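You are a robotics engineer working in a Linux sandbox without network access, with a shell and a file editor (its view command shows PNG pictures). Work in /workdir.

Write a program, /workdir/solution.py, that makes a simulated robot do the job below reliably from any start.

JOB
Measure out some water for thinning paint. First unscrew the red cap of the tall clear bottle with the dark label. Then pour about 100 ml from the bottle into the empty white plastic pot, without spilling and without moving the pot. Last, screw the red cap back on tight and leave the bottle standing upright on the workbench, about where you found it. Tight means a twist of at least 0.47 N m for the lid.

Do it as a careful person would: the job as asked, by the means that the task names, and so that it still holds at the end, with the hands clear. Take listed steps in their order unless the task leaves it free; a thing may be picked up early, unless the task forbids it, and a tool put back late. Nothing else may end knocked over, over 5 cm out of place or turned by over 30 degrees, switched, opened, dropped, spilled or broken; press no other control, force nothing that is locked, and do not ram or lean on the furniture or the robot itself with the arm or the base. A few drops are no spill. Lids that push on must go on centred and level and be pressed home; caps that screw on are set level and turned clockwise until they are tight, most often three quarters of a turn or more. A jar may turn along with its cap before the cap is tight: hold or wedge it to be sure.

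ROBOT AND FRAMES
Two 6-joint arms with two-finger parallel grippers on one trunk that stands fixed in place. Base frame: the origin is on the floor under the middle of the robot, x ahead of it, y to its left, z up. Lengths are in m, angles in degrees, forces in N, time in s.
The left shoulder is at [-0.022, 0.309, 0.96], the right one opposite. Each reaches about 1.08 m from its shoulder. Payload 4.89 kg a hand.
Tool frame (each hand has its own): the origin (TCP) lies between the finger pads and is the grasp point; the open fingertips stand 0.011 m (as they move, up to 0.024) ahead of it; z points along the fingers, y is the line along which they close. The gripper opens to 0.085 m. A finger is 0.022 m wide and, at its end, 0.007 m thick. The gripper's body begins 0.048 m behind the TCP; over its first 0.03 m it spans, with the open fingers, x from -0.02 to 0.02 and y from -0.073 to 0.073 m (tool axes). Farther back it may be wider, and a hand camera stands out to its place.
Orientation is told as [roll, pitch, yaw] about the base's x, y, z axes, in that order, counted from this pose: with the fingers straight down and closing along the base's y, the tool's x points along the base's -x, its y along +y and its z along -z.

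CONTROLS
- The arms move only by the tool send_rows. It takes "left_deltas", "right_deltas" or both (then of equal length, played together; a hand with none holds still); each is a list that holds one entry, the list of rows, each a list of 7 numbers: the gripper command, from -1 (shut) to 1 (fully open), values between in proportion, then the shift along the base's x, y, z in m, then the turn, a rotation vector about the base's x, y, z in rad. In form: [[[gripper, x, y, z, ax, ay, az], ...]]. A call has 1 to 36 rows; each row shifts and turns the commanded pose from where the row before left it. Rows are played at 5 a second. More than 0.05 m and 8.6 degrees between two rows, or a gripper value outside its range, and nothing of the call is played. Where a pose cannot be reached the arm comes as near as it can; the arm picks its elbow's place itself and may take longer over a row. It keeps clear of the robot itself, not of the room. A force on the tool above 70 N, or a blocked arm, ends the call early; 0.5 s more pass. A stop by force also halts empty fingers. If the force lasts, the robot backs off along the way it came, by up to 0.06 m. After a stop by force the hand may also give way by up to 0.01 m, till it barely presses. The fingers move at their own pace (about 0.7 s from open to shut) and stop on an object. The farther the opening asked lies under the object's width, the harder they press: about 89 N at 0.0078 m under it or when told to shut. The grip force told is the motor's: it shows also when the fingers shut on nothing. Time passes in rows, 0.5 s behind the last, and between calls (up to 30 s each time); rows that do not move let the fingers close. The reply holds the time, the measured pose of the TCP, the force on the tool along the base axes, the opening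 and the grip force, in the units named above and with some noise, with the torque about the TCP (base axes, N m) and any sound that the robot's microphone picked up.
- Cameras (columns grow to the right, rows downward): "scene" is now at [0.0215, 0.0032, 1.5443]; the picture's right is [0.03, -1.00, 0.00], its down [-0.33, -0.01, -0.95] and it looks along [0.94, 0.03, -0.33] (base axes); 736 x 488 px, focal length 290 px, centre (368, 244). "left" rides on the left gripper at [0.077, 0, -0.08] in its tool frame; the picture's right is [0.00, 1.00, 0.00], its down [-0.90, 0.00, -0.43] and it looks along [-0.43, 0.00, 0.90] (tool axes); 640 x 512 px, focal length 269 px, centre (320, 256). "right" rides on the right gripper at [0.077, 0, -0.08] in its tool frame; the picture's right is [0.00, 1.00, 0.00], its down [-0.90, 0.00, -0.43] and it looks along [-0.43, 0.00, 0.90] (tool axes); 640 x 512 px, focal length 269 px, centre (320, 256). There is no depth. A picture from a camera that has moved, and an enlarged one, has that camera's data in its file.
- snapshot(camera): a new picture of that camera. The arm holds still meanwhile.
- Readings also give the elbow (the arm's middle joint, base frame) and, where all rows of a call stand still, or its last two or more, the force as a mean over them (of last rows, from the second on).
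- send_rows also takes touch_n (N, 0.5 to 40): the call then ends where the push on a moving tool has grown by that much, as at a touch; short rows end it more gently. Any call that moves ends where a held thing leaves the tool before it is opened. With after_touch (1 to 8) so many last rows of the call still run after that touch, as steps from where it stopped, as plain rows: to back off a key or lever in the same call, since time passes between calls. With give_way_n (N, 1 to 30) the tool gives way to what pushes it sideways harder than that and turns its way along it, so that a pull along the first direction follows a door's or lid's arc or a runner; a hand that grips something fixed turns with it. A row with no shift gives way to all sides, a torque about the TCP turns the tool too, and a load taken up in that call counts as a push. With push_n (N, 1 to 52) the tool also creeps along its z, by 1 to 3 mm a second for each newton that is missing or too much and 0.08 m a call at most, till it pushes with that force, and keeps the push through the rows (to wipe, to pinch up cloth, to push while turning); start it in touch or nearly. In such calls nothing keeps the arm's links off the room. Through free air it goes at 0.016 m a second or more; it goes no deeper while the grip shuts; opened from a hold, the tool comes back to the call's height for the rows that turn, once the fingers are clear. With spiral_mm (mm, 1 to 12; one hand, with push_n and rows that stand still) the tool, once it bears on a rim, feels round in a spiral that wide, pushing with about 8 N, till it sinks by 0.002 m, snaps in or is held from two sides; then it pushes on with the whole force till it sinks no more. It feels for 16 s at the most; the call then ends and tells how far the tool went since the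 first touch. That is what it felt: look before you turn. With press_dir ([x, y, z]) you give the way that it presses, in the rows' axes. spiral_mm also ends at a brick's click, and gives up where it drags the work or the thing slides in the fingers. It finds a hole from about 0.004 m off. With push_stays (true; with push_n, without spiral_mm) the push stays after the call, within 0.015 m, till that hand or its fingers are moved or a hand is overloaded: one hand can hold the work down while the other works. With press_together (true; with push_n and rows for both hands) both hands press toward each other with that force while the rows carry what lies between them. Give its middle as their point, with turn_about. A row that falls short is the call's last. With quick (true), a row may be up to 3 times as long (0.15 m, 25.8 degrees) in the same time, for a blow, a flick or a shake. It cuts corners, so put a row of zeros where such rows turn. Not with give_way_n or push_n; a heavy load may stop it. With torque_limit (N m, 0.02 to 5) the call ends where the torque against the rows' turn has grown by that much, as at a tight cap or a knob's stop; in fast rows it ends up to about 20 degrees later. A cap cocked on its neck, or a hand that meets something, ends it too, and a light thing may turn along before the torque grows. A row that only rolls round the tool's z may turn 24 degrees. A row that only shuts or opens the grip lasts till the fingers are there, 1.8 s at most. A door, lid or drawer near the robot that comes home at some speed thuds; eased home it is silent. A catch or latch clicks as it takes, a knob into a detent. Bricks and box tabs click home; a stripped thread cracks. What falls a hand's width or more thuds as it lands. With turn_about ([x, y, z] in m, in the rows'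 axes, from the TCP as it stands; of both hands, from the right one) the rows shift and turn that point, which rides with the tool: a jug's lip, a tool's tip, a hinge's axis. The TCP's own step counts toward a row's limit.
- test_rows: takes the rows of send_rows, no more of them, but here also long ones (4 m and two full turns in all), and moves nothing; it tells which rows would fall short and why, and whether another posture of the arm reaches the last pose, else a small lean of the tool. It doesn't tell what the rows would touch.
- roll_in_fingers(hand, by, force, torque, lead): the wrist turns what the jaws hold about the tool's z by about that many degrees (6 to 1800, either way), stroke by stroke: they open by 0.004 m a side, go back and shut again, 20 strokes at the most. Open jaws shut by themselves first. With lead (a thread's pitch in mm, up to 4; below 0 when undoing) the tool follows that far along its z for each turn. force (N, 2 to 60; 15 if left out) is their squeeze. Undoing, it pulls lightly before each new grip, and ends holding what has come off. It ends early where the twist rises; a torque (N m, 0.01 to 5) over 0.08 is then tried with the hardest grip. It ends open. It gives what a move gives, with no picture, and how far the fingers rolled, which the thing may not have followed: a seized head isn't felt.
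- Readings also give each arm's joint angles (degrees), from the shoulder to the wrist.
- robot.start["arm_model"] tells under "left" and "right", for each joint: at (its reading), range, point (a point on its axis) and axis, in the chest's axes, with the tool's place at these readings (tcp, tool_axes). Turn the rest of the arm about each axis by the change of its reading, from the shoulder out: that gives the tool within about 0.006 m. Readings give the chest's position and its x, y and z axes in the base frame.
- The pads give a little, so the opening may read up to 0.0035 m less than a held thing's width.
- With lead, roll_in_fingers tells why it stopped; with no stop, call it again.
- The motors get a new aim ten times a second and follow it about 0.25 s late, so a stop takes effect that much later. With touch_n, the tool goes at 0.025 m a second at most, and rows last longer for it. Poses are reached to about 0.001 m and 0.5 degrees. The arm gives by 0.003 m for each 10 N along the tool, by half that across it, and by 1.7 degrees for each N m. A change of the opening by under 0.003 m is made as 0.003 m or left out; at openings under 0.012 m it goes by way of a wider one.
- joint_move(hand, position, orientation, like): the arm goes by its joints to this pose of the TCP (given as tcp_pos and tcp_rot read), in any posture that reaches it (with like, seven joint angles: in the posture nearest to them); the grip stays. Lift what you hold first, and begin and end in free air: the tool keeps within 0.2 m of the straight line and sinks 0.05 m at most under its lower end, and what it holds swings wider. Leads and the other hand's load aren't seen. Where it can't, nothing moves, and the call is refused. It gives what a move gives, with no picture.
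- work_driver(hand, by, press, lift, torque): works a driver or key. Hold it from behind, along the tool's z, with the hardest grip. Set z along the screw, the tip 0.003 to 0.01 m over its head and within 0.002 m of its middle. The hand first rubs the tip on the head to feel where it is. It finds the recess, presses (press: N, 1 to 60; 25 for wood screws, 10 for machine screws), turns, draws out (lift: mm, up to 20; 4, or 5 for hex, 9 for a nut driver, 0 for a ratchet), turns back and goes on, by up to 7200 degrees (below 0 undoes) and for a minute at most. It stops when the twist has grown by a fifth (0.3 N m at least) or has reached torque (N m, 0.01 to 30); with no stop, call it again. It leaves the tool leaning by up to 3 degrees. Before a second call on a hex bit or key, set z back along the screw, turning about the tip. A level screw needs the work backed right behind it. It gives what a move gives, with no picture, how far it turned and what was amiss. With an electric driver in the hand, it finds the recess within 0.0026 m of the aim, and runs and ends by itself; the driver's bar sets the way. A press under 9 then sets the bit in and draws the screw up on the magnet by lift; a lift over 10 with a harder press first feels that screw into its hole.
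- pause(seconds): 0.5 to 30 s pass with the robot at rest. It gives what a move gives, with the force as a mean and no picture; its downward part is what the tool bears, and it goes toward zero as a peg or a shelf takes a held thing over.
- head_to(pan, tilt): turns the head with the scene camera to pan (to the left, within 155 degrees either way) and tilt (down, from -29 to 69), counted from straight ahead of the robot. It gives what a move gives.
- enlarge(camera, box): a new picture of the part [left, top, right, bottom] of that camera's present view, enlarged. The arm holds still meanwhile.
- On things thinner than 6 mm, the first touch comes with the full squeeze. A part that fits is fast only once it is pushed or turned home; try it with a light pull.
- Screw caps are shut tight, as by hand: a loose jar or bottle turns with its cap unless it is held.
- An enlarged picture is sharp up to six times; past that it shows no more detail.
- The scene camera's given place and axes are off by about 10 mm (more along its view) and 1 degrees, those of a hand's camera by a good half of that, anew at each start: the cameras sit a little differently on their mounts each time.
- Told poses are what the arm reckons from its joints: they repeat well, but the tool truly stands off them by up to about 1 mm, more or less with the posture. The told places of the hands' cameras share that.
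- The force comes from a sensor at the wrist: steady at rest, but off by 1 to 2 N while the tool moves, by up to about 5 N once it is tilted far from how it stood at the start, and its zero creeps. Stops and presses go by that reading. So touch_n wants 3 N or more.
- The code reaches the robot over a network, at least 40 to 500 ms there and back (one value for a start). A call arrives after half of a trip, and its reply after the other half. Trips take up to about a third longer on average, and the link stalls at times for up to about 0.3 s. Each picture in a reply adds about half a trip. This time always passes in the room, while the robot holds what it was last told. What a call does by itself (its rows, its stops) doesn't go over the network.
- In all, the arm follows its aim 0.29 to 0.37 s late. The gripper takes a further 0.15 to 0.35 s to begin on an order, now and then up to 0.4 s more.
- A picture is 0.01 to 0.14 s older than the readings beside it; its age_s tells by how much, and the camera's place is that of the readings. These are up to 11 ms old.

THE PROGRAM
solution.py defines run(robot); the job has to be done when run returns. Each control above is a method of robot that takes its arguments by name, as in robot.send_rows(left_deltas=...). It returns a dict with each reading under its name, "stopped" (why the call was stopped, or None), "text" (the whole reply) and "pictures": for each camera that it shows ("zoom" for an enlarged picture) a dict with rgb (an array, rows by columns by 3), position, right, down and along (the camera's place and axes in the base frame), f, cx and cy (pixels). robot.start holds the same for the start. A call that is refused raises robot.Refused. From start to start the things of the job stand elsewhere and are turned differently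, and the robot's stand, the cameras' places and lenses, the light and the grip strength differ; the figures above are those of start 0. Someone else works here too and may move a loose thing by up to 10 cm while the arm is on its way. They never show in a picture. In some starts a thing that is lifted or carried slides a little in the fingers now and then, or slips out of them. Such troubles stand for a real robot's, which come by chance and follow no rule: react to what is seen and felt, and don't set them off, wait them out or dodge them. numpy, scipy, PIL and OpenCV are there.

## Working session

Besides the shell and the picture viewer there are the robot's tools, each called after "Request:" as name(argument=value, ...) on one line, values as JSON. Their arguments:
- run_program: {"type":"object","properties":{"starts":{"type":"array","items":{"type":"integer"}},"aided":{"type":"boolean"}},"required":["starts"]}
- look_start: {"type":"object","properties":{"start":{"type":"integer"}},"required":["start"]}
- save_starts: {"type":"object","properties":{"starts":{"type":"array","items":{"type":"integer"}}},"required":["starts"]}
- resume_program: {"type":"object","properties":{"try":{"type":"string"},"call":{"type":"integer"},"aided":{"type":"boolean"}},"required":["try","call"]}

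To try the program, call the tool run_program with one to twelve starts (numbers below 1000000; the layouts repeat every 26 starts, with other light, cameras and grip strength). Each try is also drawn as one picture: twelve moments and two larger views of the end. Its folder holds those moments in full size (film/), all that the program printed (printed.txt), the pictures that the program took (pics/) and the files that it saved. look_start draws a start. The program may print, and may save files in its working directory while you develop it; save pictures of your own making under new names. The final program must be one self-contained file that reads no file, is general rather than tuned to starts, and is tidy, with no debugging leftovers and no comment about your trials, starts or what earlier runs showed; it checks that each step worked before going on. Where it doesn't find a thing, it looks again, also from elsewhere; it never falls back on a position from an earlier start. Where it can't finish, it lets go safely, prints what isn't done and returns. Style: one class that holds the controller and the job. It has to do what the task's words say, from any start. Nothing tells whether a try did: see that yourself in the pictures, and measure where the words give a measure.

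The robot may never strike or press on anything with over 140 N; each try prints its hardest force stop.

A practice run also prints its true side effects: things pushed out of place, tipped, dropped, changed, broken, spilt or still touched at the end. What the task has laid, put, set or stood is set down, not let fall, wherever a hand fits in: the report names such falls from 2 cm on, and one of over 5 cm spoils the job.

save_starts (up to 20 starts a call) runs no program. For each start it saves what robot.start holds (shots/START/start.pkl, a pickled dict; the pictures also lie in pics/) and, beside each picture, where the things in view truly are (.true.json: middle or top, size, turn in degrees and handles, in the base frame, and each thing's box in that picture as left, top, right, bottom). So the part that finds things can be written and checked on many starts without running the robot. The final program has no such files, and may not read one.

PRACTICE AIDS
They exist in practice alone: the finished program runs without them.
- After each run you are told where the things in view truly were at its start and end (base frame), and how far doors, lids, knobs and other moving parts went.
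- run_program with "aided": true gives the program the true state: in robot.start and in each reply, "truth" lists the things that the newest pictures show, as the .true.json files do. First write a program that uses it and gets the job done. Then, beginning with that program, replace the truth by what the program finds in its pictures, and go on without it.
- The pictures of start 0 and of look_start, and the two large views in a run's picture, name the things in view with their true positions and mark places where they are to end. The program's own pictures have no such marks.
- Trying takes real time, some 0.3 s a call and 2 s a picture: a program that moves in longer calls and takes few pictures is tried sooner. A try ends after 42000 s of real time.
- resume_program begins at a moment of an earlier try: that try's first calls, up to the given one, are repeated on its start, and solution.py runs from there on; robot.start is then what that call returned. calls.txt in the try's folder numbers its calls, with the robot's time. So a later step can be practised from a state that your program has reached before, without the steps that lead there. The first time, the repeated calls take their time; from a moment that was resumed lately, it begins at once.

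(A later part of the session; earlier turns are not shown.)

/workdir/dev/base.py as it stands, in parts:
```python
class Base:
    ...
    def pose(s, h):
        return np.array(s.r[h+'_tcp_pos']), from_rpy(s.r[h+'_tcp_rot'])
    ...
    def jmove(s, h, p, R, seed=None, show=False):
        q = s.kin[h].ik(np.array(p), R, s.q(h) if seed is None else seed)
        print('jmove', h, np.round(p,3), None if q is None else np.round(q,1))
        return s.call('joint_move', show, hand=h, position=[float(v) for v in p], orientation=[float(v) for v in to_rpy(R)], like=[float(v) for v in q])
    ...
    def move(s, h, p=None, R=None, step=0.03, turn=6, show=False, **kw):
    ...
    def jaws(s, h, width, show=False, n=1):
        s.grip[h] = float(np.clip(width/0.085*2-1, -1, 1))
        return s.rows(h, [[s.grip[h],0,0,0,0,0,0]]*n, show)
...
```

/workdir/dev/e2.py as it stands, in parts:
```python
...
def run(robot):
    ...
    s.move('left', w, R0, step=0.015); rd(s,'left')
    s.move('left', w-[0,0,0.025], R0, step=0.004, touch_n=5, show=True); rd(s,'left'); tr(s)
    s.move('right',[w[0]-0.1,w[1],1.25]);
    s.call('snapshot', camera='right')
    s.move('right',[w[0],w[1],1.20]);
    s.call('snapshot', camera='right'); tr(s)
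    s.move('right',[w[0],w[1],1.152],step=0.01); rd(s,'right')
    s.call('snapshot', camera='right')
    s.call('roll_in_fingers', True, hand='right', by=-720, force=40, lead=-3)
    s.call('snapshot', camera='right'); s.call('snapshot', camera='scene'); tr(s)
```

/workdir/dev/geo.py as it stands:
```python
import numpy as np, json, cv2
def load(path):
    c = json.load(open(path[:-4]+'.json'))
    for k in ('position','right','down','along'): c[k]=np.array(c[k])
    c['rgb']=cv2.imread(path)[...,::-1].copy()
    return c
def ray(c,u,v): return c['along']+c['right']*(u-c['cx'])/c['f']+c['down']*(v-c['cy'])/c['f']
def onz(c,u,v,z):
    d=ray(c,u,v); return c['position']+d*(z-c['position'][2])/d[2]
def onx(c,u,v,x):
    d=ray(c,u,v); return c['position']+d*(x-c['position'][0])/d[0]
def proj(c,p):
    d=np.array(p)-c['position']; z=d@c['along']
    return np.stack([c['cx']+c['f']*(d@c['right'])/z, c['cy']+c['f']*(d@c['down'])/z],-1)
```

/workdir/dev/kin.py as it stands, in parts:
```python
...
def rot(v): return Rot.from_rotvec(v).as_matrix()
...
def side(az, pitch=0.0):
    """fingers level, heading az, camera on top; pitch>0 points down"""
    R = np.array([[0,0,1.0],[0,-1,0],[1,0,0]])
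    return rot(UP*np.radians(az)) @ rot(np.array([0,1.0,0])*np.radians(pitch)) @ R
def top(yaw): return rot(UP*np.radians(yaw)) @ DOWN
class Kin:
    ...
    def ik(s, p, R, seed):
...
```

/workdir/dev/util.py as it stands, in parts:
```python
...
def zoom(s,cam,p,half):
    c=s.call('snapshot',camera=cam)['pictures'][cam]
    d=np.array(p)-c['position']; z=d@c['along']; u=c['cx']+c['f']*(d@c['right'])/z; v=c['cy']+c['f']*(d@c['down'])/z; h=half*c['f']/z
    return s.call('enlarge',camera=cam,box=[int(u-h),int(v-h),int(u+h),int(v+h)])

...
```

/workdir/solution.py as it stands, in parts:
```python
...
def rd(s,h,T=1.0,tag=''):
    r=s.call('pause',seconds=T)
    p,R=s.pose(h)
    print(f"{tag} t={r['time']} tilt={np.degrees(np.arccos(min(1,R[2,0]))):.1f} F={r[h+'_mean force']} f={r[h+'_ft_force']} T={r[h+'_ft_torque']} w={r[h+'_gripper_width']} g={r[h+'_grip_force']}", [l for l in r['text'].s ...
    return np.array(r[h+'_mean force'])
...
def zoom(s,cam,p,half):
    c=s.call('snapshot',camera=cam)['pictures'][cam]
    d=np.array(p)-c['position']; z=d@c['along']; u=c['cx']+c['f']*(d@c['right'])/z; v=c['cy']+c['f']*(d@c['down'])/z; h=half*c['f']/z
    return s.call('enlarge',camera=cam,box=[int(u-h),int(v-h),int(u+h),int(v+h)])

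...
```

```bash
cd /workdir/runs/005_start2; ls pics | grep png | tr '\n' ' '; echo; cat printed.txt | cut -c1-150; python3 -c "
from PIL import Image
import glob
f=sorted(glob.glob('pics/*zoom.png'))
print(len(f))
g=f[1::2][-9:]
im=Image.new('RGB',(490*3,325*3))
for i,x in enumerate(g): im.paste(Image.open(x).resize((490,325)),((i%3)*490,(i//3)*325))
im.save('/tmp/m.png')
g=f[2::2][-9:]
im=Image.new('RGB',(480*3,384*3))
for i,x in enumerate(g): im.paste(Image.open(x).resize((480,384)),((i%3)*480,(i//3)*384))
im.save('/tmp/m2.png')
"
```

```text
165_zoom.png 169_right.png 170_zoom.png 201_zoom.png 202_right.png 203_zoom.png 211_zoom.png 212_right.png 213_zoom.png 222_zoom.png 223_right.png 224_zoom.png 232_zoom.png 233_right.png 234_zoom.png 243_zoom.png 244_right.png 245_zoom.png 253_zoom.png 254_right.png 255_zoom.png 264_zoom.png 265_right.png 266_zoom.png 274_zoom.png 275_right.png 276_zoom.png 285_zoom.png 286_right.png 287_zoom.png 295_zoom.png 296_right.png 297_zoom.png 306_zoom.png 307_right.png 308_zoom.png 
   move 242.0 [2.3, 2.2, -7.6] []
74 t=243.1 tilt=74.0 F=[2.28, 2.17, -7.64] f=[2.0, 2.0, -7.5] T=[-0.25, -0.12, -0.42] w=0.0701 g=36.5 []
74 t=244.1 tilt=74.0 F=[2.33, 2.18, -7.66] f=[2.1, 2.0, -7.6] T=[-0.26, -0.12, -0.42] w=0.0701 g=36.5 []
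74 t=245.2 tilt=74.0 F=[2.32, 2.13, -7.64] f=[2.3, 1.9, -7.5] T=[-0.25, -0.12, -0.42] w=0.0701 g=36.9 []
74 t=246.2 tilt=74.0 F=[2.29, 2.14, -7.67] f=[2.6, 1.9, -7.9] T=[-0.26, -0.17, -0.43] w=0.0701 g=36.1 []
74 t=247.3 tilt=74.0 F=[2.34, 2.19, -7.69] f=[2.5, 2.1, -7.4] T=[-0.24, -0.11, -0.45] w=0.0701 g=36.3 []
74 t=248.3 tilt=74.0 F=[2.32, 2.18, -7.68] f=[2.0, 2.0, -7.6] T=[-0.26, -0.14, -0.42] w=0.0701 g=37.0 []
   move 249.3 [3.1, 1.8, -8.7] []
75 t=250.4 tilt=75.2 F=[2.78, 2.0, -8.44] f=[2.7, 1.6, -8.1] T=[-0.27, -0.21, -0.4] w=0.0701 g=37.0 []
75 t=251.4 tilt=75.2 F=[2.79, 2.0, -8.46] f=[2.6, 2.0, -8.2] T=[-0.27, -0.22, -0.44] w=0.0701 g=36.7 []
75 t=252.5 tilt=75.2 F=[2.81, 2.04, -8.43] f=[2.9, 2.1, -8.5] T=[-0.28, -0.27, -0.47] w=0.0701 g=36.9 []
75 t=253.6 tilt=75.2 F=[2.79, 2.02, -8.46] f=[2.7, 1.9, -8.3] T=[-0.28, -0.24, -0.44] w=0.0701 g=36.2 []
75 t=254.6 tilt=75.2 F=[2.81, 2.01, -8.44] f=[2.9, 2.1, -8.4] T=[-0.28, -0.25, -0.47] w=0.0701 g=36.4 []
75 t=255.7 tilt=75.2 F=[2.81, 2.02, -8.42] f=[2.5, 2.0, -8.1] T=[-0.26, -0.2, -0.44] w=0.0701 g=36.7 []
   move 256.6 [2.4, 2.4, -8.2] []
76 t=257.7 tilt=76.0 F=[2.41, 2.25, -8.14] f=[2.6, 2.2, -8.3] T=[-0.27, -0.23, -0.47] w=0.0701 g=36.8 []
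76 t=258.8 tilt=76.0 F=[2.43, 2.25, -8.15] f=[2.8, 2.2, -7.8] T=[-0.25, -0.16, -0.49] w=0.0701 g=36.0 []
76 t=259.8 tilt=76.0 F=[2.45, 2.26, -8.15] f=[2.4, 1.9, -8.0] T=[-0.25, -0.18, -0.42] w=0.0701 g=36.5 []
76 t=260.9 tilt=76.0 F=[2.39, 2.26, -8.19] f=[2.1, 2.2, -8.1] T=[-0.26, -0.2, -0.45] w=0.0701 g=37.2 []
76 t=262.0 tilt=76.0 F=[2.39, 2.25, -8.17] f=[2.4, 2.1, -8.0] T=[-0.26, -0.18, -0.44] w=0.0701 g=37.1 []
76 t=263.1 tilt=76.0 F=[2.43, 2.28, -8.16] f=[2.2, 2.2, -8.1] T=[-0.26, -0.19, -0.45] w=0.0701 g=36.6 []
   move 264.0 [2.7, 2.2, -8.4] []
77 t=265.1 tilt=77.2 F=[2.49, 2.55, -8.27] f=[2.6, 2.7, -8.2] T=[-0.26, -0.21, -0.53] w=0.0701 g=36.2 []
77 t=266.1 tilt=77.2 F=[2.48, 2.54, -8.26] f=[2.4, 2.4, -8.3] T=[-0.27, -0.23, -0.47] w=0.0701 g=36.0 []
77 t=267.2 tilt=77.2 F=[2.48, 2.53, -8.27] f=[2.5, 2.3, -8.4] T=[-0.27, -0.25, -0.46] w=0.0701 g=36.4 []
77 t=268.3 tilt=77.2 F=[2.48, 2.57, -8.26] f=[2.3, 2.5, -8.3] T=[-0.26, -0.23, -0.49] w=0.0701 g=36.8 []
77 t=269.3 tilt=77.2 F=[2.48, 2.56, -8.28] f=[2.1, 2.8, -8.5] T=[-0.27, -0.25, -0.51] w=0.0701 g=37.2 []
77 t=270.4 tilt=77.2 F=[2.5, 2.54, -8.28] f=[2.5, 2.7, -8.2] T=[-0.25, -0.22, -0.52] w=0.0701 g=36.4 []
   move 271.7 [2.2, 2.2, -7.9] []
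78 t=272.7 tilt=78.0 F=[2.13, 2.25, -8.11] f=[1.9, 2.4, -8.0] T=[-0.25, -0.19, -0.46] w=0.0701 g=36.7 []
78 t=273.8 tilt=78.0 F=[2.15, 2.26, -8.11] f=[2.1, 2.3, -8.5] T=[-0.27, -0.26, -0.46] w=0.0701 g=37.0 []
78 t=274.9 tilt=78.0 F=[2.11, 2.25, -8.07] f=[2.3, 2.3, -7.8] T=[-0.24, -0.17, -0.47] w=0.0701 g=36.2 []
78 t=275.9 tilt=78.0 F=[2.14, 2.26, -8.05] f=[2.1, 2.2, -8.0] T=[-0.25, -0.19, -0.45] w=0.0701 g=36.2 []
78 t=277.0 tilt=78.0 F=[2.15, 2.24, -8.05] f=[1.8, 2.0, -7.8] T=[-0.25, -0.17, -0.4] w=0.0701 g=36.7 []
78 t=278.1 tilt=78.0 F=[2.09, 2.24, -8.06] f=[2.0, 2.2, -8.0] T=[-0.25, -0.2, -0.45] w=0.0701 g=37.0 []
   move 279.3 [2.7, 2.1, -8.0] []
79 t=280.4 tilt=79.2 F=[2.47, 2.25, -7.94] f=[2.1, 2.4, -8.0] T=[-0.24, -0.21, -0.47] w=0.0701 g=36.6 []
79 t=281.5 tilt=79.2 F=[2.48, 2.28, -7.88] f=[2.4, 2.3, -7.7] T=[-0.23, -0.16, -0.48] w=0.0701 g=36.8 []
79 t=282.5 tilt=79.2 F=[2.5, 2.26, -7.9] f=[2.6, 2.2, -7.9] T=[-0.24, -0.19, -0.47] w=0.0701 g=36.9 []
79 t=283.6 tilt=79.2 F=[2.5, 2.23, -7.9] f=[2.4, 2.2, -8.1] T=[-0.25, -0.2, -0.45] w=0.0701 g=36.3 []
79 t=284.7 tilt=79.2 F=[2.44, 2.26, -7.89] f=[2.2, 2.5, -8.1] T=[-0.25, -0.21, -0.49] w=0.0701 g=36.6 []
79 t=285.7 tilt=79.2 F=[2.5, 2.26, -7.9] f=[2.5, 2.0, -8.1] T=[-0.25, -0.2, -0.44] w=0.0701 g=36.4 []
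   move 287.0 [2.0, 2.6, -7.9] []
80 t=288.0 tilt=80.1 F=[1.92, 2.68, -8.2] f=[2.4, 2.8, -8.1] T=[-0.24, -0.22, -0.53] w=0.0701 g=36.9 []
80 t=289.1 tilt=80.1 F=[1.93, 2.64, -8.2] f=[1.9, 2.9, -8.3] T=[-0.26, -0.24, -0.52] w=0.0701 g=36.4 []
80 t=290.2 tilt=80.1 F=[1.95, 2.65, -8.16] f=[1.7, 2.9, -8.3] T=[-0.25, -0.24, -0.52] w=0.0701 g=36.5 []
80 t=291.2 tilt=80.1 F=[1.95, 2.64, -8.16] f=[2.0, 2.6, -8.0] T=[-0.24, -0.2, -0.5] w=0.0701 g=36.4 []
80 t=292.3 tilt=80.1 F=[1.97, 2.63, -8.15] f=[1.9, 2.7, -8.1] T=[-0.24, -0.22, -0.51] w=0.0701 g=36.7 []
80 t=293.4 tilt=80.1 F=[2.05, 2.63, -8.13] f=[2.0, 2.8, -8.2] T=[-0.25, -0.23, -0.52] w=0.0701 g=36.3 []
   move 294.6 [1.9, 2.0, -8.3] []
81 t=295.7 tilt=81.3 F=[2.01, 2.22, -8.03] f=[2.2, 2.4, -8.1] T=[-0.24, -0.23, -0.48] w=0.0701 g=36.6 []
81 t=296.7 tilt=81.3 F=[2.01, 2.26, -8.05] f=[2.2, 2.2, -8.2] T=[-0.25, -0.23, -0.44] w=0.0701 g=36.2 []
81 t=297.8 tilt=81.3 F=[2.01, 2.28, -8.01] f=[2.1, 2.0, -8.0] T=[-0.24, -0.21, -0.42] w=0.0701 g=36.5 []
81 t=298.9 tilt=81.3 F=[1.97, 2.23, -7.95] f=[2.3, 2.4, -8.0] T=[-0.24, -0.23, -0.47] w=0.0701 g=36.7 []
81 t=299.9 tilt=81.3 F=[2.01, 2.21, -7.99] f=[2.2, 1.8, -7.7] T=[-0.22, -0.18, -0.39] w=0.0701 g=36.6 []
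81 t=301.0 tilt=81.3 F=[1.99, 2.17, -7.96] f=[1.9, 2.3, -7.8] T=[-0.23, -0.2, -0.46] w=0.0701 g=36.4 []
   move 302.2 [2.3, 2.7, -7.3] []
82 t=303.3 tilt=82.2 F=[2.22, 2.7, -7.6] f=[2.2, 2.8, -7.7] T=[-0.23, -0.19, -0.54] w=0.0701 g=36.5 []
82 t=304.4 tilt=82.2 F=[2.24, 2.69, -7.54] f=[2.2, 2.5, -7.5] T=[-0.22, -0.16, -0.49] w=0.0701 g=36.5 []
82 t=305.4 tilt=82.2 F=[2.26, 2.65, -7.53] f=[1.8, 2.5, -7.3] T=[-0.21, -0.15, -0.48] w=0.0701 g=36.4 []
82 t=306.5 tilt=82.2 F=[2.24, 2.63, -7.5] f=[2.1, 2.6, -7.7] T=[-0.23, -0.2, -0.51] w=0.0701 g=36.5 []
82 t=307.6 tilt=82.2 F=[2.2, 2.61, -7.45] f=[1.9, 2.7, -7.5] T=[-0.22, -0.18, -0.5] w=0.0701 g=36.9 []
82 t=308.6 tilt=82.2 F=[2.18, 2.62, -7.42] f=[2.4, 2.6, -7.5] T=[-0.22, -0.17, -0.5] w=0.0701 g=36.4 []
   move 309.9 [1.9, 2.5, -7.6] []
83 t=310.9 tilt=83.1 F=[1.89, 2.36, -7.6] f=[1.9, 2.3, -7.3] T=[-0.21, -0.18, -0.44] w=0.0701 g=36.5 []
83 t=312.0 tilt=83.1 F=[1.93, 2.36, -7.56] f=[1.8, 2.4, -7.7] T=[-0.23, -0.24, -0.45] w=0.0701 g=36.3 []
83 t=313.1 tilt=83.1 F=[1.92, 2.37, -7.58] f=[2.2, 2.0, -7.6] T=[-0.23, -0.24, -0.42] w=0.0701 g=37.2 []
83 t=314.2 tilt=83.1 F=[1.91, 2.36, -7.53] f=[1.8, 2.5, -7.5] T=[-0.22, -0.22, -0.47] w=0.0701 g=37.2 []
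83 t=315.2 tilt=83.1 F=[1.9, 2.35, -7.5] f=[2.0, 2.6, -7.5] T=[-0.21, -0.23, -0.49] w=0.0701 g=36.7 []
83 t=316.3 tilt=83.1 F=[1.9, 2.36, -7.41] f=[1.8, 2.3, -7.6] T=[-0.23, -0.25, -0.44] w=0.0701 g=36.9 []
   move 317.6 [2.0, 2.2, -6.5] []
84 t=318.6 tilt=84.0 F=[2.08, 2.3, -6.71] f=[2.4, 2.6, -6.8] T=[-0.19, -0.16, -0.51] w=0.0701 g=36.6 []
84 t=319.7 tilt=84.0 F=[2.04, 2.32, -6.72] f=[2.3, 2.4, -6.6] T=[-0.18, -0.13, -0.48] w=0.0701 g=36.5 []
84 t=320.7 tilt=84.0 F=[2.04, 2.35, -6.73] f=[2.1, 2.3, -6.8] T=[-0.19, -0.17, -0.47] w=0.0701 g=35.9 []
84 t=321.8 tilt=84.0 F=[2.04, 2.33, -6.66] f=[1.7, 2.7, -6.5] T=[-0.18, -0.13, -0.49] w=0.0701 g=37.0 []
84 t=322.9 tilt=84.0 F=[2.06, 2.29, -6.58] f=[2.1, 2.2, -6.7] T=[-0.19, -0.16, -0.44] w=0.0701 g=36.4 []
84 t=323.9 tilt=84.0 F=[2.03, 2.33, -6.55] f=[2.2, 2.4, -6.6] T=[-0.19, -0.17, -0.48] w=0.0701 g=36.3 []
   move 325.2 [1.9, 2.3, -7.3] []
85 t=326.2 tilt=85.0 F=[2.08, 2.38, -7.23] f=[2.2, 2.2, -7.4] T=[-0.22, -0.29, -0.45] w=0.0701 g=36.3 []
85 t=327.3 tilt=85.0 F=[2.1, 2.38, -7.17] f=[2.4, 2.4, -7.2] T=[-0.22, -0.27, -0.5] w=0.0701 g=36.1 []
85 t=328.4 tilt=85.0 F=[2.08, 2.36, -7.14] f=[2.2, 2.4, -7.1] T=[-0.21, -0.26, -0.48] w=0.0701 g=35.7 []
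85 t=329.6 tilt=85.0 F=[2.09, 2.34, -7.05] f=[2.0, 2.6, -7.0] T=[-0.21, -0.25, -0.5] w=0.0701 g=36.3 []
85 t=330.7 tilt=85.0 F=[2.05, 2.38, -7.04] f=[2.1, 2.4, -7.0] T=[-0.21, -0.25, -0.49] w=0.0701 g=36.3 []
85 t=331.7 tilt=85.0 F=[2.11, 2.34, -6.98] f=[2.0, 2.2, -7.2] T=[-0.22, -0.29, -0.45] w=0.0701 g=36.4 []
   move 333.0 [1.8, 2.2, -6.8] []
86 t=334.1 tilt=86.3 F=[1.8, 2.36, -6.47] f=[1.6, 2.3, -6.1] T=[-0.17, -0.16, -0.43] w=0.0701 g=36.1 []
86 t=335.1 tilt=86.3 F=[1.8, 2.35, -6.45] f=[2.1, 2.4, -6.7] T=[-0.2, -0.25, -0.47] w=0.0701 g=36.2 []
86 t=336.2 tilt=86.3 F=[1.76, 2.37, -6.42] f=[2.0, 2.0, -6.6] T=[-0.19, -0.25, -0.42] w=0.0701 g=36.7 []
86 t=337.3 tilt=86.3 F=[1.76, 2.33, -6.36] f=[1.5, 2.5, -6.6] T=[-0.2, -0.25, -0.45] w=0.0701 g=36.3 []
86 t=338.3 tilt=86.3 F=[1.74, 2.31, -6.34] f=[1.8, 2.3, -6.4] T=[-0.18, -0.22, -0.45] w=0.0701 g=36.9 []
86 t=339.4 tilt=86.3 F=[1.76, 2.33, -6.31] f=[1.7, 2.3, -6.1] T=[-0.18, -0.21, -0.44] w=0.0701 g=35.9 []
   move 340.7 [1.9, 2.2, -6.5] []
87 t=341.8 tilt=87.3 F=[1.84, 2.47, -6.43] f=[1.9, 2.3, -6.3] T=[-0.18, -0.24, -0.45] w=0.0701 g=36.2 []
87 t=342.8 tilt=87.3 F=[1.77, 2.49, -6.32] f=[1.9, 2.3, -6.2] T=[-0.17, -0.23, -0.44] w=0.0701 g=36.2 []
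87 t=343.9 tilt=87.3 F=[1.76, 2.48, -6.24] f=[1.8, 2.5, -6.0] T=[-0.17, -0.21, -0.47] w=0.0701 g=35.8 []
87 t=344.9 tilt=87.3 F=[1.7, 2.47, -6.17] f=[1.6, 2.5, -6.3] T=[-0.19, -0.26, -0.46] w=0.0701 g=35.8 []
87 t=346.0 tilt=87.3 F=[1.74, 2.46, -6.14] f=[1.9, 2.5, -6.2] T=[-0.18, -0.24, -0.46] w=0.0701 g=36.4 []
87 t=347.3 tilt=87.3 F=[1.71, 2.45, -6.1] f=[2.0, 2.5, -6.5] T=[-0.21, -0.3, -0.47] w=0.0701 g=35.7 []
    {'name': 'deionised water bottle', 'centre': [0.898, 0.229, 1.028], 'size': [0.076, 0.076, 0.243], 'yaw': -23.0, 'tilt': 87, 'foot_top_z': [0.969,
    {'name': 'mixing pot', 'centre': [0.85, 0.1, 0.953], 'size': [0.088, 0.086, 0.085], 'yaw': -90.0, 'tilt': 0, 'foot_top_z': [0.91, 0.995]}
    {'name': 'lid', 'centre': [0.731, -0.05, 1.142], 'size': [0.035, 0.035, 0.022], 'yaw': 34.0, 'tilt': 0, 'foot_top_z': [1.131, 1.153]}
24
```

View /tmp/m.png

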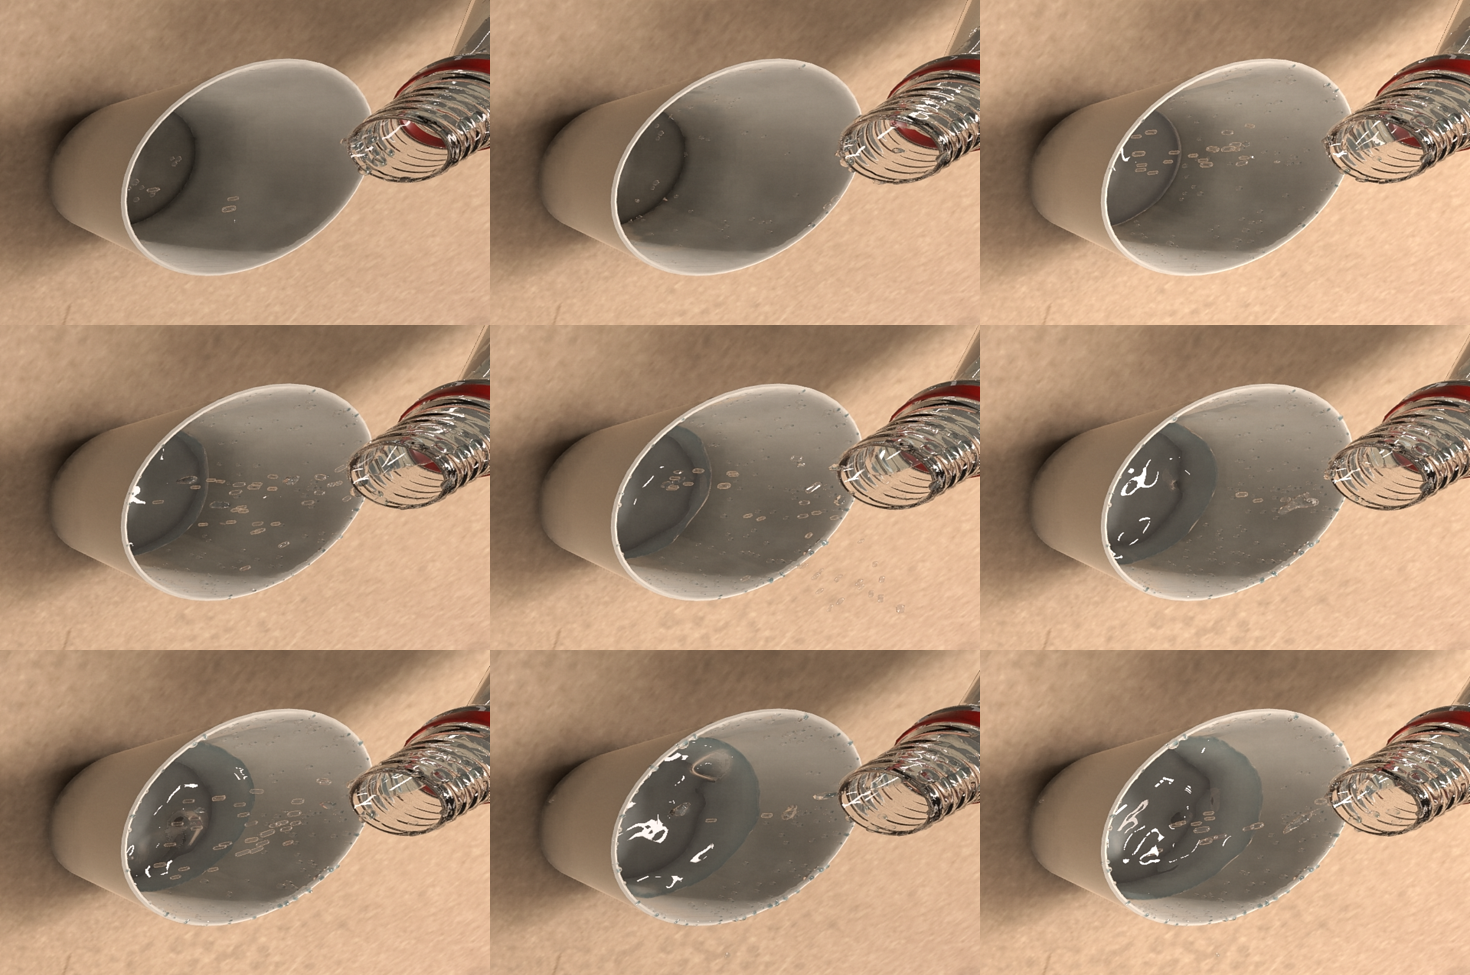

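View /tmp/m2.png

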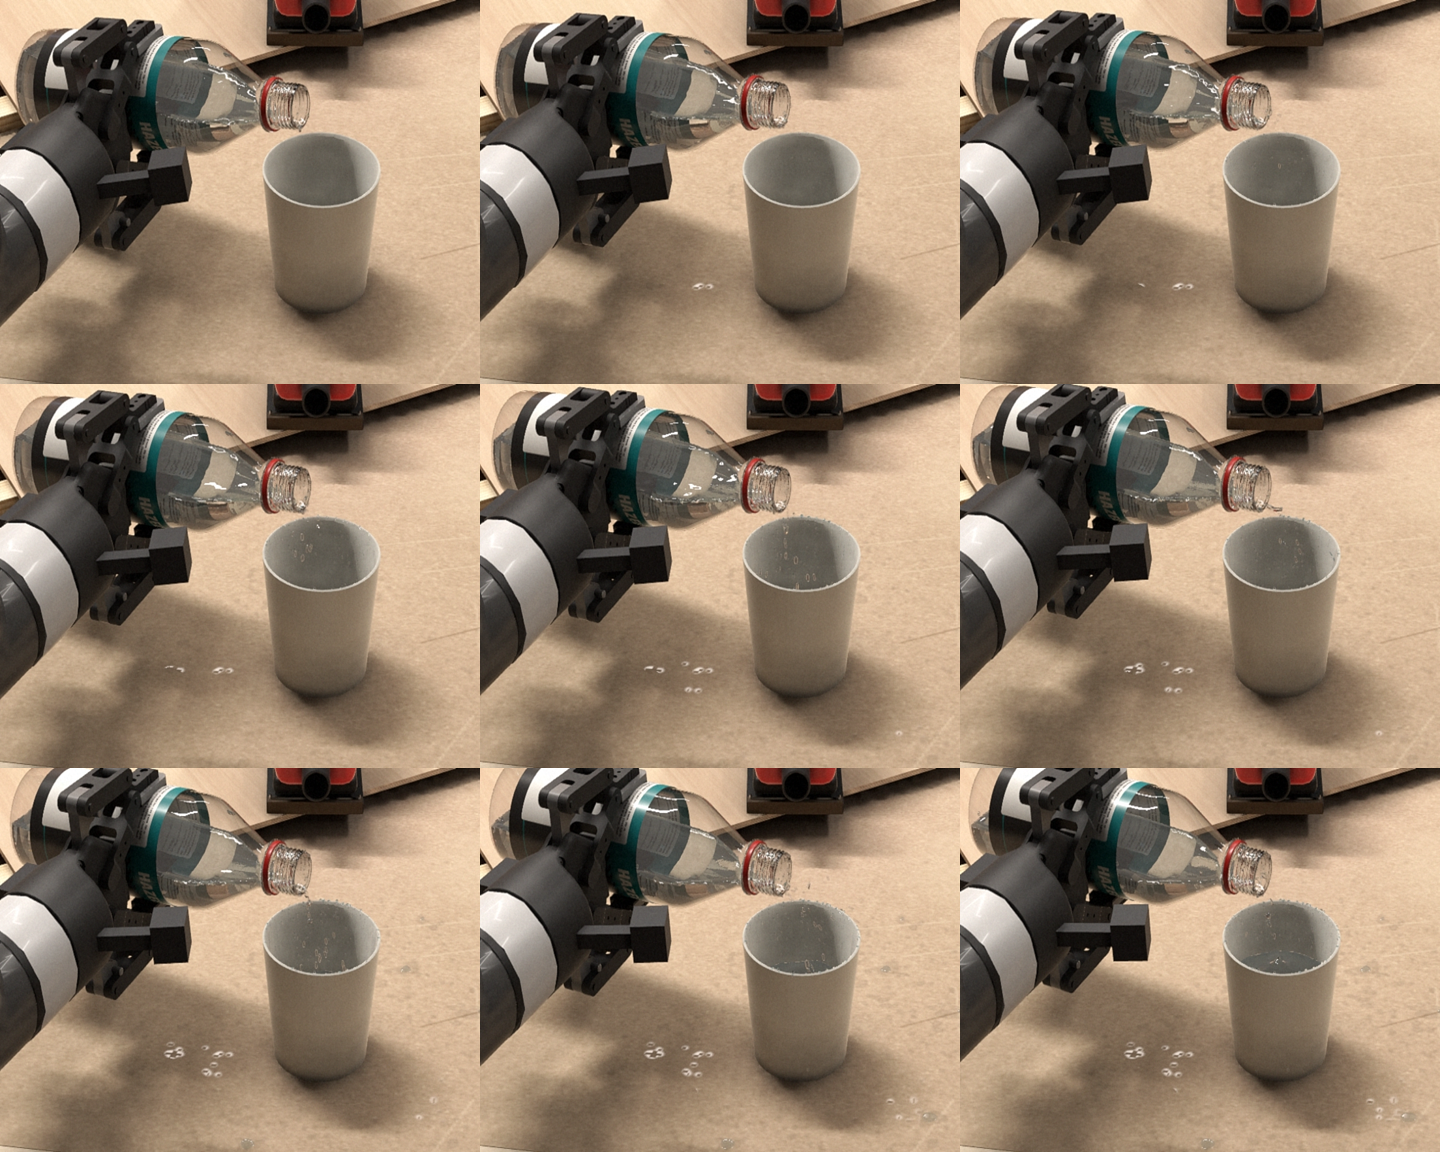

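```bash
cd /workdir/runs/005_start2; ls -l --time-style=full-iso . pics film | awk '{print $7,$9}' | cut -c1-8,19- | tr '\n' ';'
```

```text
 ; ;00:00:00 calls.txt;06:36:43 film;00:00:00 film.png;06:28:42 pics;06:28:42 printed.txt;04:12:09 solution.py; ; ; ;00:00:00 00_120s.png;00:00:00 01_137s.png;00:00:00 02_154s.png;00:00:00 03_162s.png;00:00:00 04_181s.png;00:00:00 05_201s.png;00:00:00 06_225s.png;00:00:00 07_254s.png;00:00:00 08_281s.png;00:00:00 09_297s.png;00:00:00 10_330s.png;00:00:00 11_348s.png; ; ; ;00:00:00 165_zoom.json;00:00:00 165_zoom.png;00:00:00 169_right.json;00:00:00 169_right.png;00:00:00 170_zoom.json;00:00:00 170_zoom.png;00:00:00 201_zoom.json;00:00:00 201_zoom.png;00:00:00 202_right.json;00:00:00 202_right.png;00:00:00 203_zoom.json;00:00:00 203_zoom.png;00:00:00 211_zoom.json;00:00:00 211_zoom.png;00:00:00 212_right.json;00:00:00 212_right.png;00:00:00 213_zoom.json;00:00:00 213_zoom.png;00:00:00 222_zoom.json;00:00:00 222_zoom.png;00:00:00 223_right.json;00:00:00 223_right.png;00:00:00 224_zoom.json;00:00:00 224_zoom.png;00:00:00 232_zoom.json;00:00:00 232_zoom.png;00:00:00 233_right.json;00:00:00 233_right.png;00:00:00 234_zoom.json;00:00:00 234_zoom.png;00:00:00 243_zoom.json;00:00:00 243_zoom.png;00:00:00 244_right.json;00:00:00 244_right.png;00:00:00 245_zoom.json;00:00:00 245_zoom.png;00:00:00 253_zoom.json;00:00:00 253_zoom.png;00:00:00 254_right.json;00:00:00 254_right.png;00:00:00 255_zoom.json;00:00:00 255_zoom.png;00:00:00 264_zoom.json;00:00:00 264_zoom.png;00:00:00 265_right.json;00:00:00 265_right.png;00:00:00 266_zoom.json;00:00:00 266_zoom.png;00:00:00 274_zoom.json;00:00:00 274_zoom.png;00:00:00 275_right.json;00:00:00 275_right.png;00:00:00 276_zoom.json;00:00:00 276_zoom.png;00:00:00 285_zoom.json;00:00:00 285_zoom.png;00:00:00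 286_right.json;00:00:00 286_right.png;00:00:00 287_zoom.json;00:00:00 287_zoom.png;00:00:00 295_zoom.json;00:00:00 295_zoom.png;00:00:00 296_right.json;00:00:00 296_right.png;00:00:00 297_zoom.json;00:00:00 297_zoom.png;00:00:00 306_zoom.json;00:00:00 306_zoom.png;00:00:00 307_right.json;00:00:00 307_right.png;00:00:00 308_zoom.json;00:00:00 308_zoom.png;
```

View /workdir/runs/005_start2/pics/308_zoom.png

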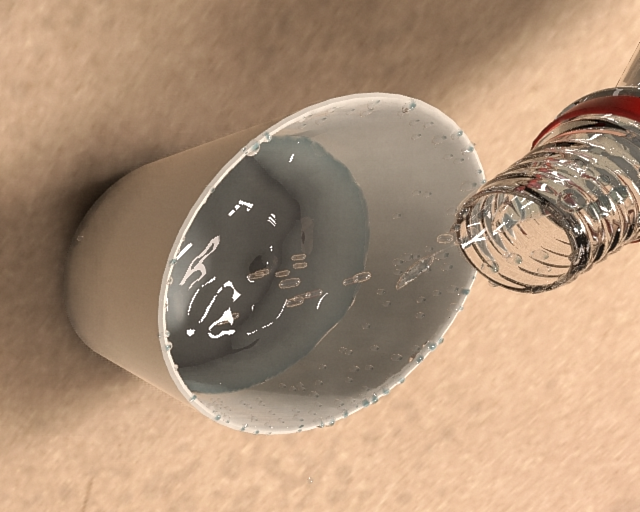

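View /workdir/runs/005_start2/pics/306_zoom.png

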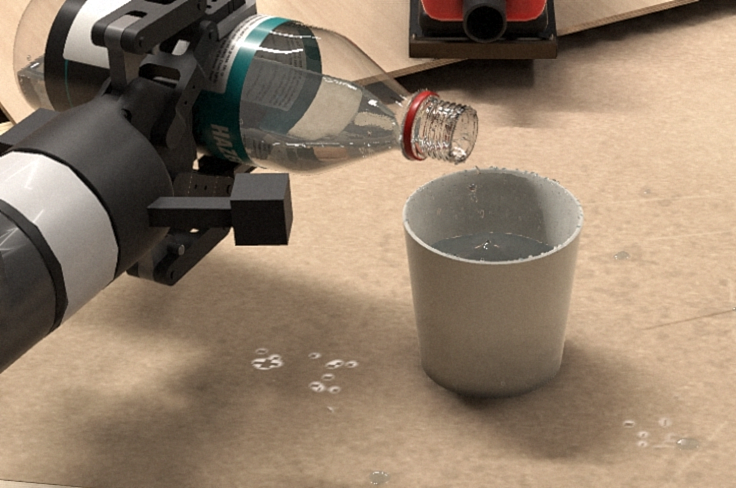

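```bash
cd /workdir/dev; cat > t2.py <<'EOF'
from geo import *
from scipy.optimize import least_squares
np.set_printoptions(precision=4,suppress=True)
c=load('../runs/005_start2/pics/308_zoom.png')
rim=[(159,310),(172,247),(205,190),(250,145),(310,108),(375,93),(440,108),(478,155),(440,348),(380,400),(320,425),(262,433),(205,415),(168,362)]
def fit(pts,z=None,ctr=None,r=None):
    def res(x):
        P=np.array([onz(c,u,v,x[3]) for u,v in pts]); return np.linalg.norm(P[:,:2]-x[:2],axis=1)-x[2]
    return res
f=fit(rim); s=least_squares(lambda x:f(np.r_[x,0.995]),[0.85,0.1,0.04]); print(s.x,s.fun.std())
wl=[(290,136),(330,150),(358,185),(369,235),(360,290),(335,333),(290,372),(240,390),(200,390)]
g=fit(wl); s2=least_squares(lambda x:g(np.r_[s.x[:2],x]),[0.036,0.95]); print(s2.x,s2.fun.std())
c=load('../runs/005_start2/pics/170_zoom.png'); cv2.imwrite('/tmp/a.png',c['rgb'][...,::-1])
import pickle
for i in range(16):
    c=load(f'../shots/{i}/pics/000_right.png'); c2=load(f'../shots/{i}/pics/000_left.png')
    out=[]
    for cc in (c,c2):
        xs=np.arange(0.5,0.95,0.002)
        for dy in (-0.1,0.1):
            P=np.c_[xs,np.full_like(xs,cc['position'][1]+dy),np.full_like(xs,0.91)]
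            uv=proj(cc,P).astype(np.float32)
            gimg=cv2.remap(cc['rgb'].mean(2).astype(np.float32),uv[None,:,0].copy(),uv[None,:,1].copy(),cv2.INTER_LINEAR)[0]
            out.append(round(xs[np.argmax(gimg[2:]-gimg[:-2])+1],3))
    th={}
    for k in ['scene','left','right']:
        for t in json.load(open(f'../shots/{i}/pics/000_{k}.true.json'))['things']: th[t['name']]=t
    print(i,np.array(out),th['deionised water bottle']['centre'][:2],th['mixing pot']['centre'][:2])
EOF
python3 t2.py
```

```text
[0.8424 0.0892 0.0436] 0.0004159120079588955
[0.0369 0.9625] 0.000990216147738898
0 [0.758 0.756 0.762 0.764] [0.937, -0.409] [0.867, 0.143]
1 [0.81  0.812 0.806 0.806] [0.933, -0.053] [0.933, 0.186]
2 [0.71  0.706 0.708 0.708] [0.83, -0.25] [0.85, 0.1]
3 [0.696 0.698 0.694 0.694] [0.862, -0.536] [0.844, 0.033]
4 [0.79  0.79  0.786 0.786] [0.986, 0.028] [0.932, 0.177]
5 [0.802 0.802 0.802 0.8  ] [0.886, -0.14] [0.884, 0.211]
6 [0.856 0.858 0.85  0.85 ] [0.915, -0.397] [0.975, 0.06]
7 [0.732 0.732 0.75  0.752] [0.832, -0.236] [0.843, 0.223]
8 [0.748 0.748 0.754 0.754] [0.788, -0.365] [0.831, 0.268]
9 [0.69  0.69  0.702 0.702] [0.743, -0.192] [0.808, 0.011]
10 [0.734 0.738 0.754 0.754] [0.953, 0.064] [0.832, 0.221]
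11 [0.828 0.83  0.846 0.846] [0.894, -0.08] [0.93, 0.243]
12 [0.808 0.812 0.796 0.794] [1.04, -0.262] [0.896, 0.164]
13 [0.65  0.648 0.642 0.644] [0.788, -0.359] [0.753, 0.169]
14 [0.68  0.68  0.698 0.694] [0.826, -0.067] [0.801, 0.17]
15 [0.808 0.81  0.818 0.816] [0.891, -0.056] [0.905, 0.174]
```

View /workdir/runs/003_start2/pics/063_right.png

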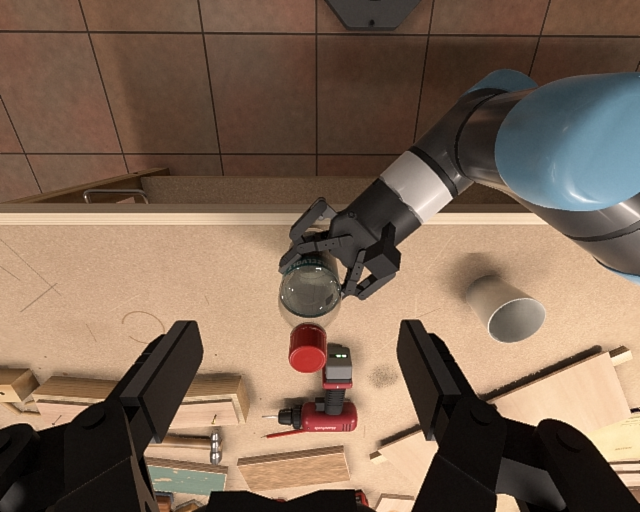

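View /workdir/runs/003_start2/pics/039_left.png

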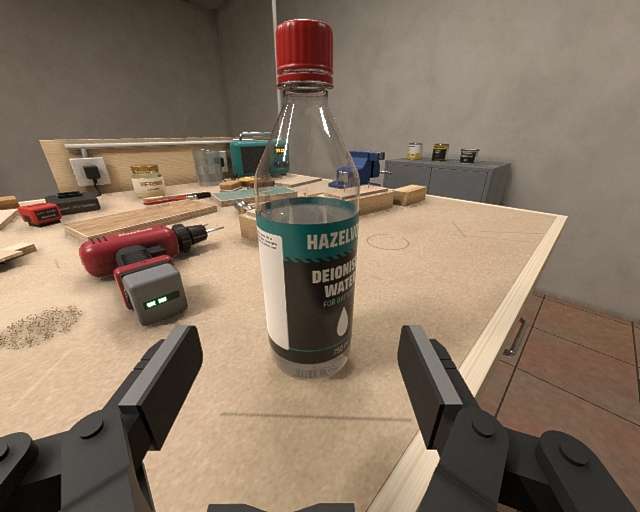

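View /workdir/runs/003_start2/pics/053_left.png

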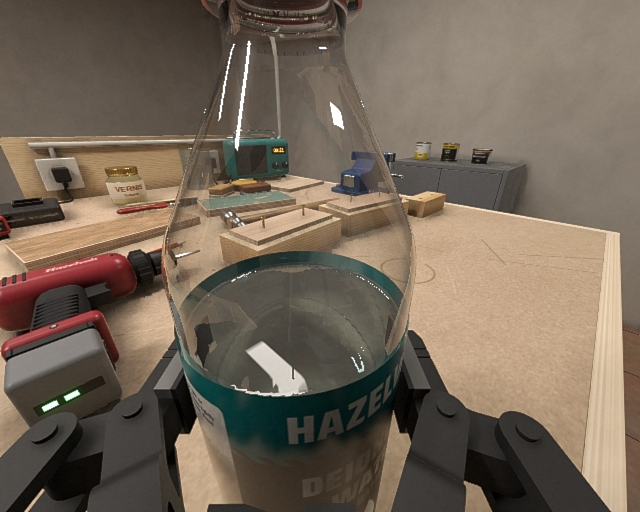

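```bash
cd /workdir && cat > dev/e5.py <<'EOF'
import time, json
BENCH=0.91; GRIP_H=0.125
SEED={'side':[20,35,0,90,25,-90,0],'top':[20,10,0,70,80,90,20]}
class X(Base):
    def call(s, name, show=False, **kw):
        r = Base.call(s, name, show, **kw)
        if 'truth' in r:
            s.tru = {t['name']:t for t in r['truth']} | {k:v for k,v in getattr(s,'tru',{}).items() if k not in [t['name'] for t in r['truth']]}
            s.seen = [t['name'] for t in r['truth']]
        if 'time' in r:
            o=[]
            for n,h in (('deionised water bottle',s.hb),('lid',s.hc),('mixing pot',None)):
                if n in s.seen:
                    t=s.tru[n]; c=np.array(t['centre'])
                    if h:
                        p,R=s.pose(h); o.append(f"{n[:3]}@{h[0]} {np.round(R.T@(c-p)*1000).astype(int).tolist()} t{t['tilt']} y{t['yaw']:.0f} w{r[h+'_gripper_width']} g{r[h+'_grip_force']:.0f} F{r.get(h+'_mean force',r[h+'_ft_force'])}")
                    else: o.append(f"{n[:3]} {t['centre']} t{t['tilt']} y{t['yaw']:.0f}")
            extra=[l for l in r['text'].split('\n') if not l.startswith(('time','left','right','chest','head'))]
            print(f"{r['time']:6.1f} {time.time()-s.t0:5.0f} {name[:5]} {s.tag:8s}", ' | '.join(o), extra or '')
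        return r
    def bxy(s): return np.array(s.tru['deionised water bottle']['centre'][:2])
    def pxy(s): return np.array(s.tru['mixing pot']['centre'][:2])
    def shot(s, cam, tag, p=None, half=None):
        c=s.call('snapshot',camera=cam)['pictures'][cam]; s.save(c,tag)
        if p is not None:
            d=np.array(p)-c['position']; z=d@c['along']; u=c['cx']+c['f']*(d@c['right'])/z; v=c['cy']+c['f']*(d@c['down'])/z; h=half*c['f']/z
            H,W=c['rgb'].shape[:2]
            c=s.call('enlarge',camera=cam,box=[int(max(0,u-h)),int(max(0,v-h)),int(min(W,u+h)),int(min(H,v+h))])['pictures']['zoom']; s.save(c,tag+'Z')
    def save(s,c,tag):
        s.n+=1
        pickle.dump(dict(cam=c,truth=s.tru,seen=s.seen,r={k:v for k,v in s.r.items() if k not in('pictures','text','truth')}),open(f'd{s.n:02d}_{tag}.pkl','wb'))
    def heading(s,h,xy,pot):
        best=None
        for az in range(-80,81,5):
            R=side(az); u=R[:,2]; g=np.r_[xy,BENCH+GRIP_H]
            q=s.kin[h].ik(g,R,SEED['side'])
            if q is None or q[3]<28 or not -145<q[5]<-35: continue
            d=pot-xy; a=np.clip(d@u[:2],-0.45,0); cl=np.linalg.norm(d-a*u[:2])
            if cl<0.125: continue
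            cost=abs(az)/90+abs(q[5]+90)/60+max(0,0.18-cl)*20+max(0,50-q[3])/20
            if best is None or cost<best[0]: best=(cost,az)
        return None if best is None else best[1]
    def pick(s,h,az,jm=False):
        s.tag='approach'
        R=side(az); u=R[:,2]; g=np.r_[s.bxy(),BENCH+GRIP_H]
        s.move(h,g-0.24*u+[0,0,0.06],R,step=0.045,turn=8)
        s.shot(h,'far',g+[0,0,0.11],0.06)
        g=np.r_[s.bxy(),BENCH+GRIP_H]
        s.move(h,g-0.09*u,R)
        s.shot(h,'near',g+[0,0,0.11],0.04)
        g2=np.r_[s.bxy(),BENCH+GRIP_H]
        if np.linalg.norm(g2-g)>0.005: g=g2; s.move(h,g-0.09*u,R)
        s.move(h,g,R,step=0.02)
        s.hb=h; s.tag='grip'
        s.jaws(h,0.067); s.shot(h,'held')
        return g
    def weigh(s,h):
        s.tag='weigh'
        p,R=s.pose(h)
        s.move(h,p+[0,0,0.003]); a=s.call('pause',seconds=1)[h+'_mean force'][2]
        s.jaws(h,0.080); b=s.call('pause',seconds=1)[h+'_mean force'][2]
        print('WEIGHT',round(b-a,3))
        s.move(h,p); s.jaws(h,0.067)
    def put(s,h,g,R):
        s.tag='put'
        s.move(h,g+[0,0,0.02],R,step=0.025); s.move(h,g+[0,0,0.0005],R,step=0.01)
        s.jaws(h,0.085); s.hb=None
        s.move(h,g-0.12*R[:,2],R)
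def run(robot):
    s=X(robot); s.hb=s.hc=None; s.tag='start'; s.t0=time.time(); s.n=0
    s.tru={t['name']:t for t in robot.start['truth']}
    PARK=[0.40,-0.55,1.30]
    s.move('right',PARK,top(0),step=0.048)
    s.jmove('left',[0.55,0.22,1.2],side(-35),SEED['side'])
    s.call('head_to',pan=-8,tilt=32)
    s.shot('scene','survey',[0.88,-0.12,1.0],0.45)
    home=None
    az=s.heading('left',s.bxy(),s.pxy())
    if az is None:
        azr=s.heading('right',s.bxy(),s.pxy())
        s.jmove('right',[0.55,-0.22,1.2],side(35),SEED['side'])
        home=s.pick('right',azr)
        pot=s.pxy()
        cands=[np.array([x,y]) for y in pot[1]-np.arange(0.26,0.15,-0.02) for x in np.linspace(pot[0],min(pot[0],home[0]),3)]
        spot=next(c for c in cands if s.heading('left',c,pot) is not None and s.heading('right',c,pot) is not None)
        azs=s.heading('right',spot,pot); print('SPOT',spot,azr,azs)
        s.tag='fetch'; s.move('right',home+[0,0,0.02],step=0.01)
        s.put('right',np.r_[spot,home[2]],side(azs))
        s.move('right',[0.55,-0.22,1.2],side(35),step=0.045)
        s.jmove('right',PARK,top(0),SEED['top'])
        az=s.heading('left',s.bxy(),s.pxy())
    print('AZ',az)
    g=s.pick('left',az); s.weigh('left')
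    s.tag='lift'; s.move('left',g+[0,0,0.03],step=0.01)
    W=np.array([0.57,-0.10,1.065]); s.tag='carry'
    s.move('left',W,side(-50),step=0.025); s.shot('left','air')
    s.tag='capgo'
    s.move('right',W+[-0.0,0,0.175],top(0),step=0.045); s.shot('right','capfar',W+[0,0,0.11],0.045); s.shot('scene','air')
    c=np.array(s.tru['lid']['centre']) if 'lid' in s.seen else W+[0,0,0.11]
    s.move('right',c+[0,0,0.013],step=0.015); s.shot('right','capnear')
    s.hc='right'; s.tag='unscrew'
    s.call('roll_in_fingers',hand='right',by=-900,force=30,lead=-3)
    off,Roff=s.pose('right'); s.grip['right']=(s.r['right_gripper_width']-0.006)/0.085*2-1
    s.shot('right','capoff')
    s.tag='caplift'; s.move('right',off+[0,0,0.04],step=0.008); s.shot('right','caplift')
    s.tag='cappark'; s.move('right',off+[0,-0.2,0.04]); s.shot('right','cappark'); s.shot('left','open')
    s.tag='topot'
    pot=np.r_[s.pxy(),BENCH+0.085]
    s.move('left',pot+[-0.16,0.17,0.10],side(0),step=0.025); s.shot('left','pot',pot,0.08)
    pot=np.r_[s.pxy(),BENCH+0.085]
    s.move('left',pot+[0,0.14,0.10],side(0),step=0.025); s.shot('scene','pot',pot,0.15)
    s.tag='tilt'
    s.move('left',None,rot(np.array([np.radians(40),0,0]))@side(0),turn=5); s.shot('left','tilted')
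    s.move('left',None,side(0),turn=5)
    s.tag='back'
    s.move('left',pot+[-0.2,0.14,0.10],side(0),step=0.025)
    s.move('left',W,side(-50),step=0.025); s.shot('left','back')
    s.move('right',off+[0.05,0,0.04],top(0),turn=8); s.shot('right','neck',W+[0,0,0.1],0.04)
    s.tag='capon'
    s.move('right',off+[0,0,0.025],top(90),turn=8); s.shot('scene','capon',W+[0,0,0.12],0.06)
    s.move('right',off-[0,0,0.015],step=0.003,touch_n=4)
    print('   seat',s.r['right_tcp_pos'],off)
    s.tag='screw'
    s.call('roll_in_fingers',hand='right',by=900,force=30,lead=3,torque=0.65)
    s.grip['right']=1; s.shot('right','screwed')
    s.move('right',s.pose('right')[0]+[0,0,0.06]); s.hc=None
    s.move('right',PARK,top(0),step=0.045,turn=8)
    s.put('left',g,side(az))
    s.shot('scene','end')
EOF
(cat dev/kin.py dev/base.py; echo "import pickle"; cat dev/e5.py) > solution.py
```

```text
(no output)
```

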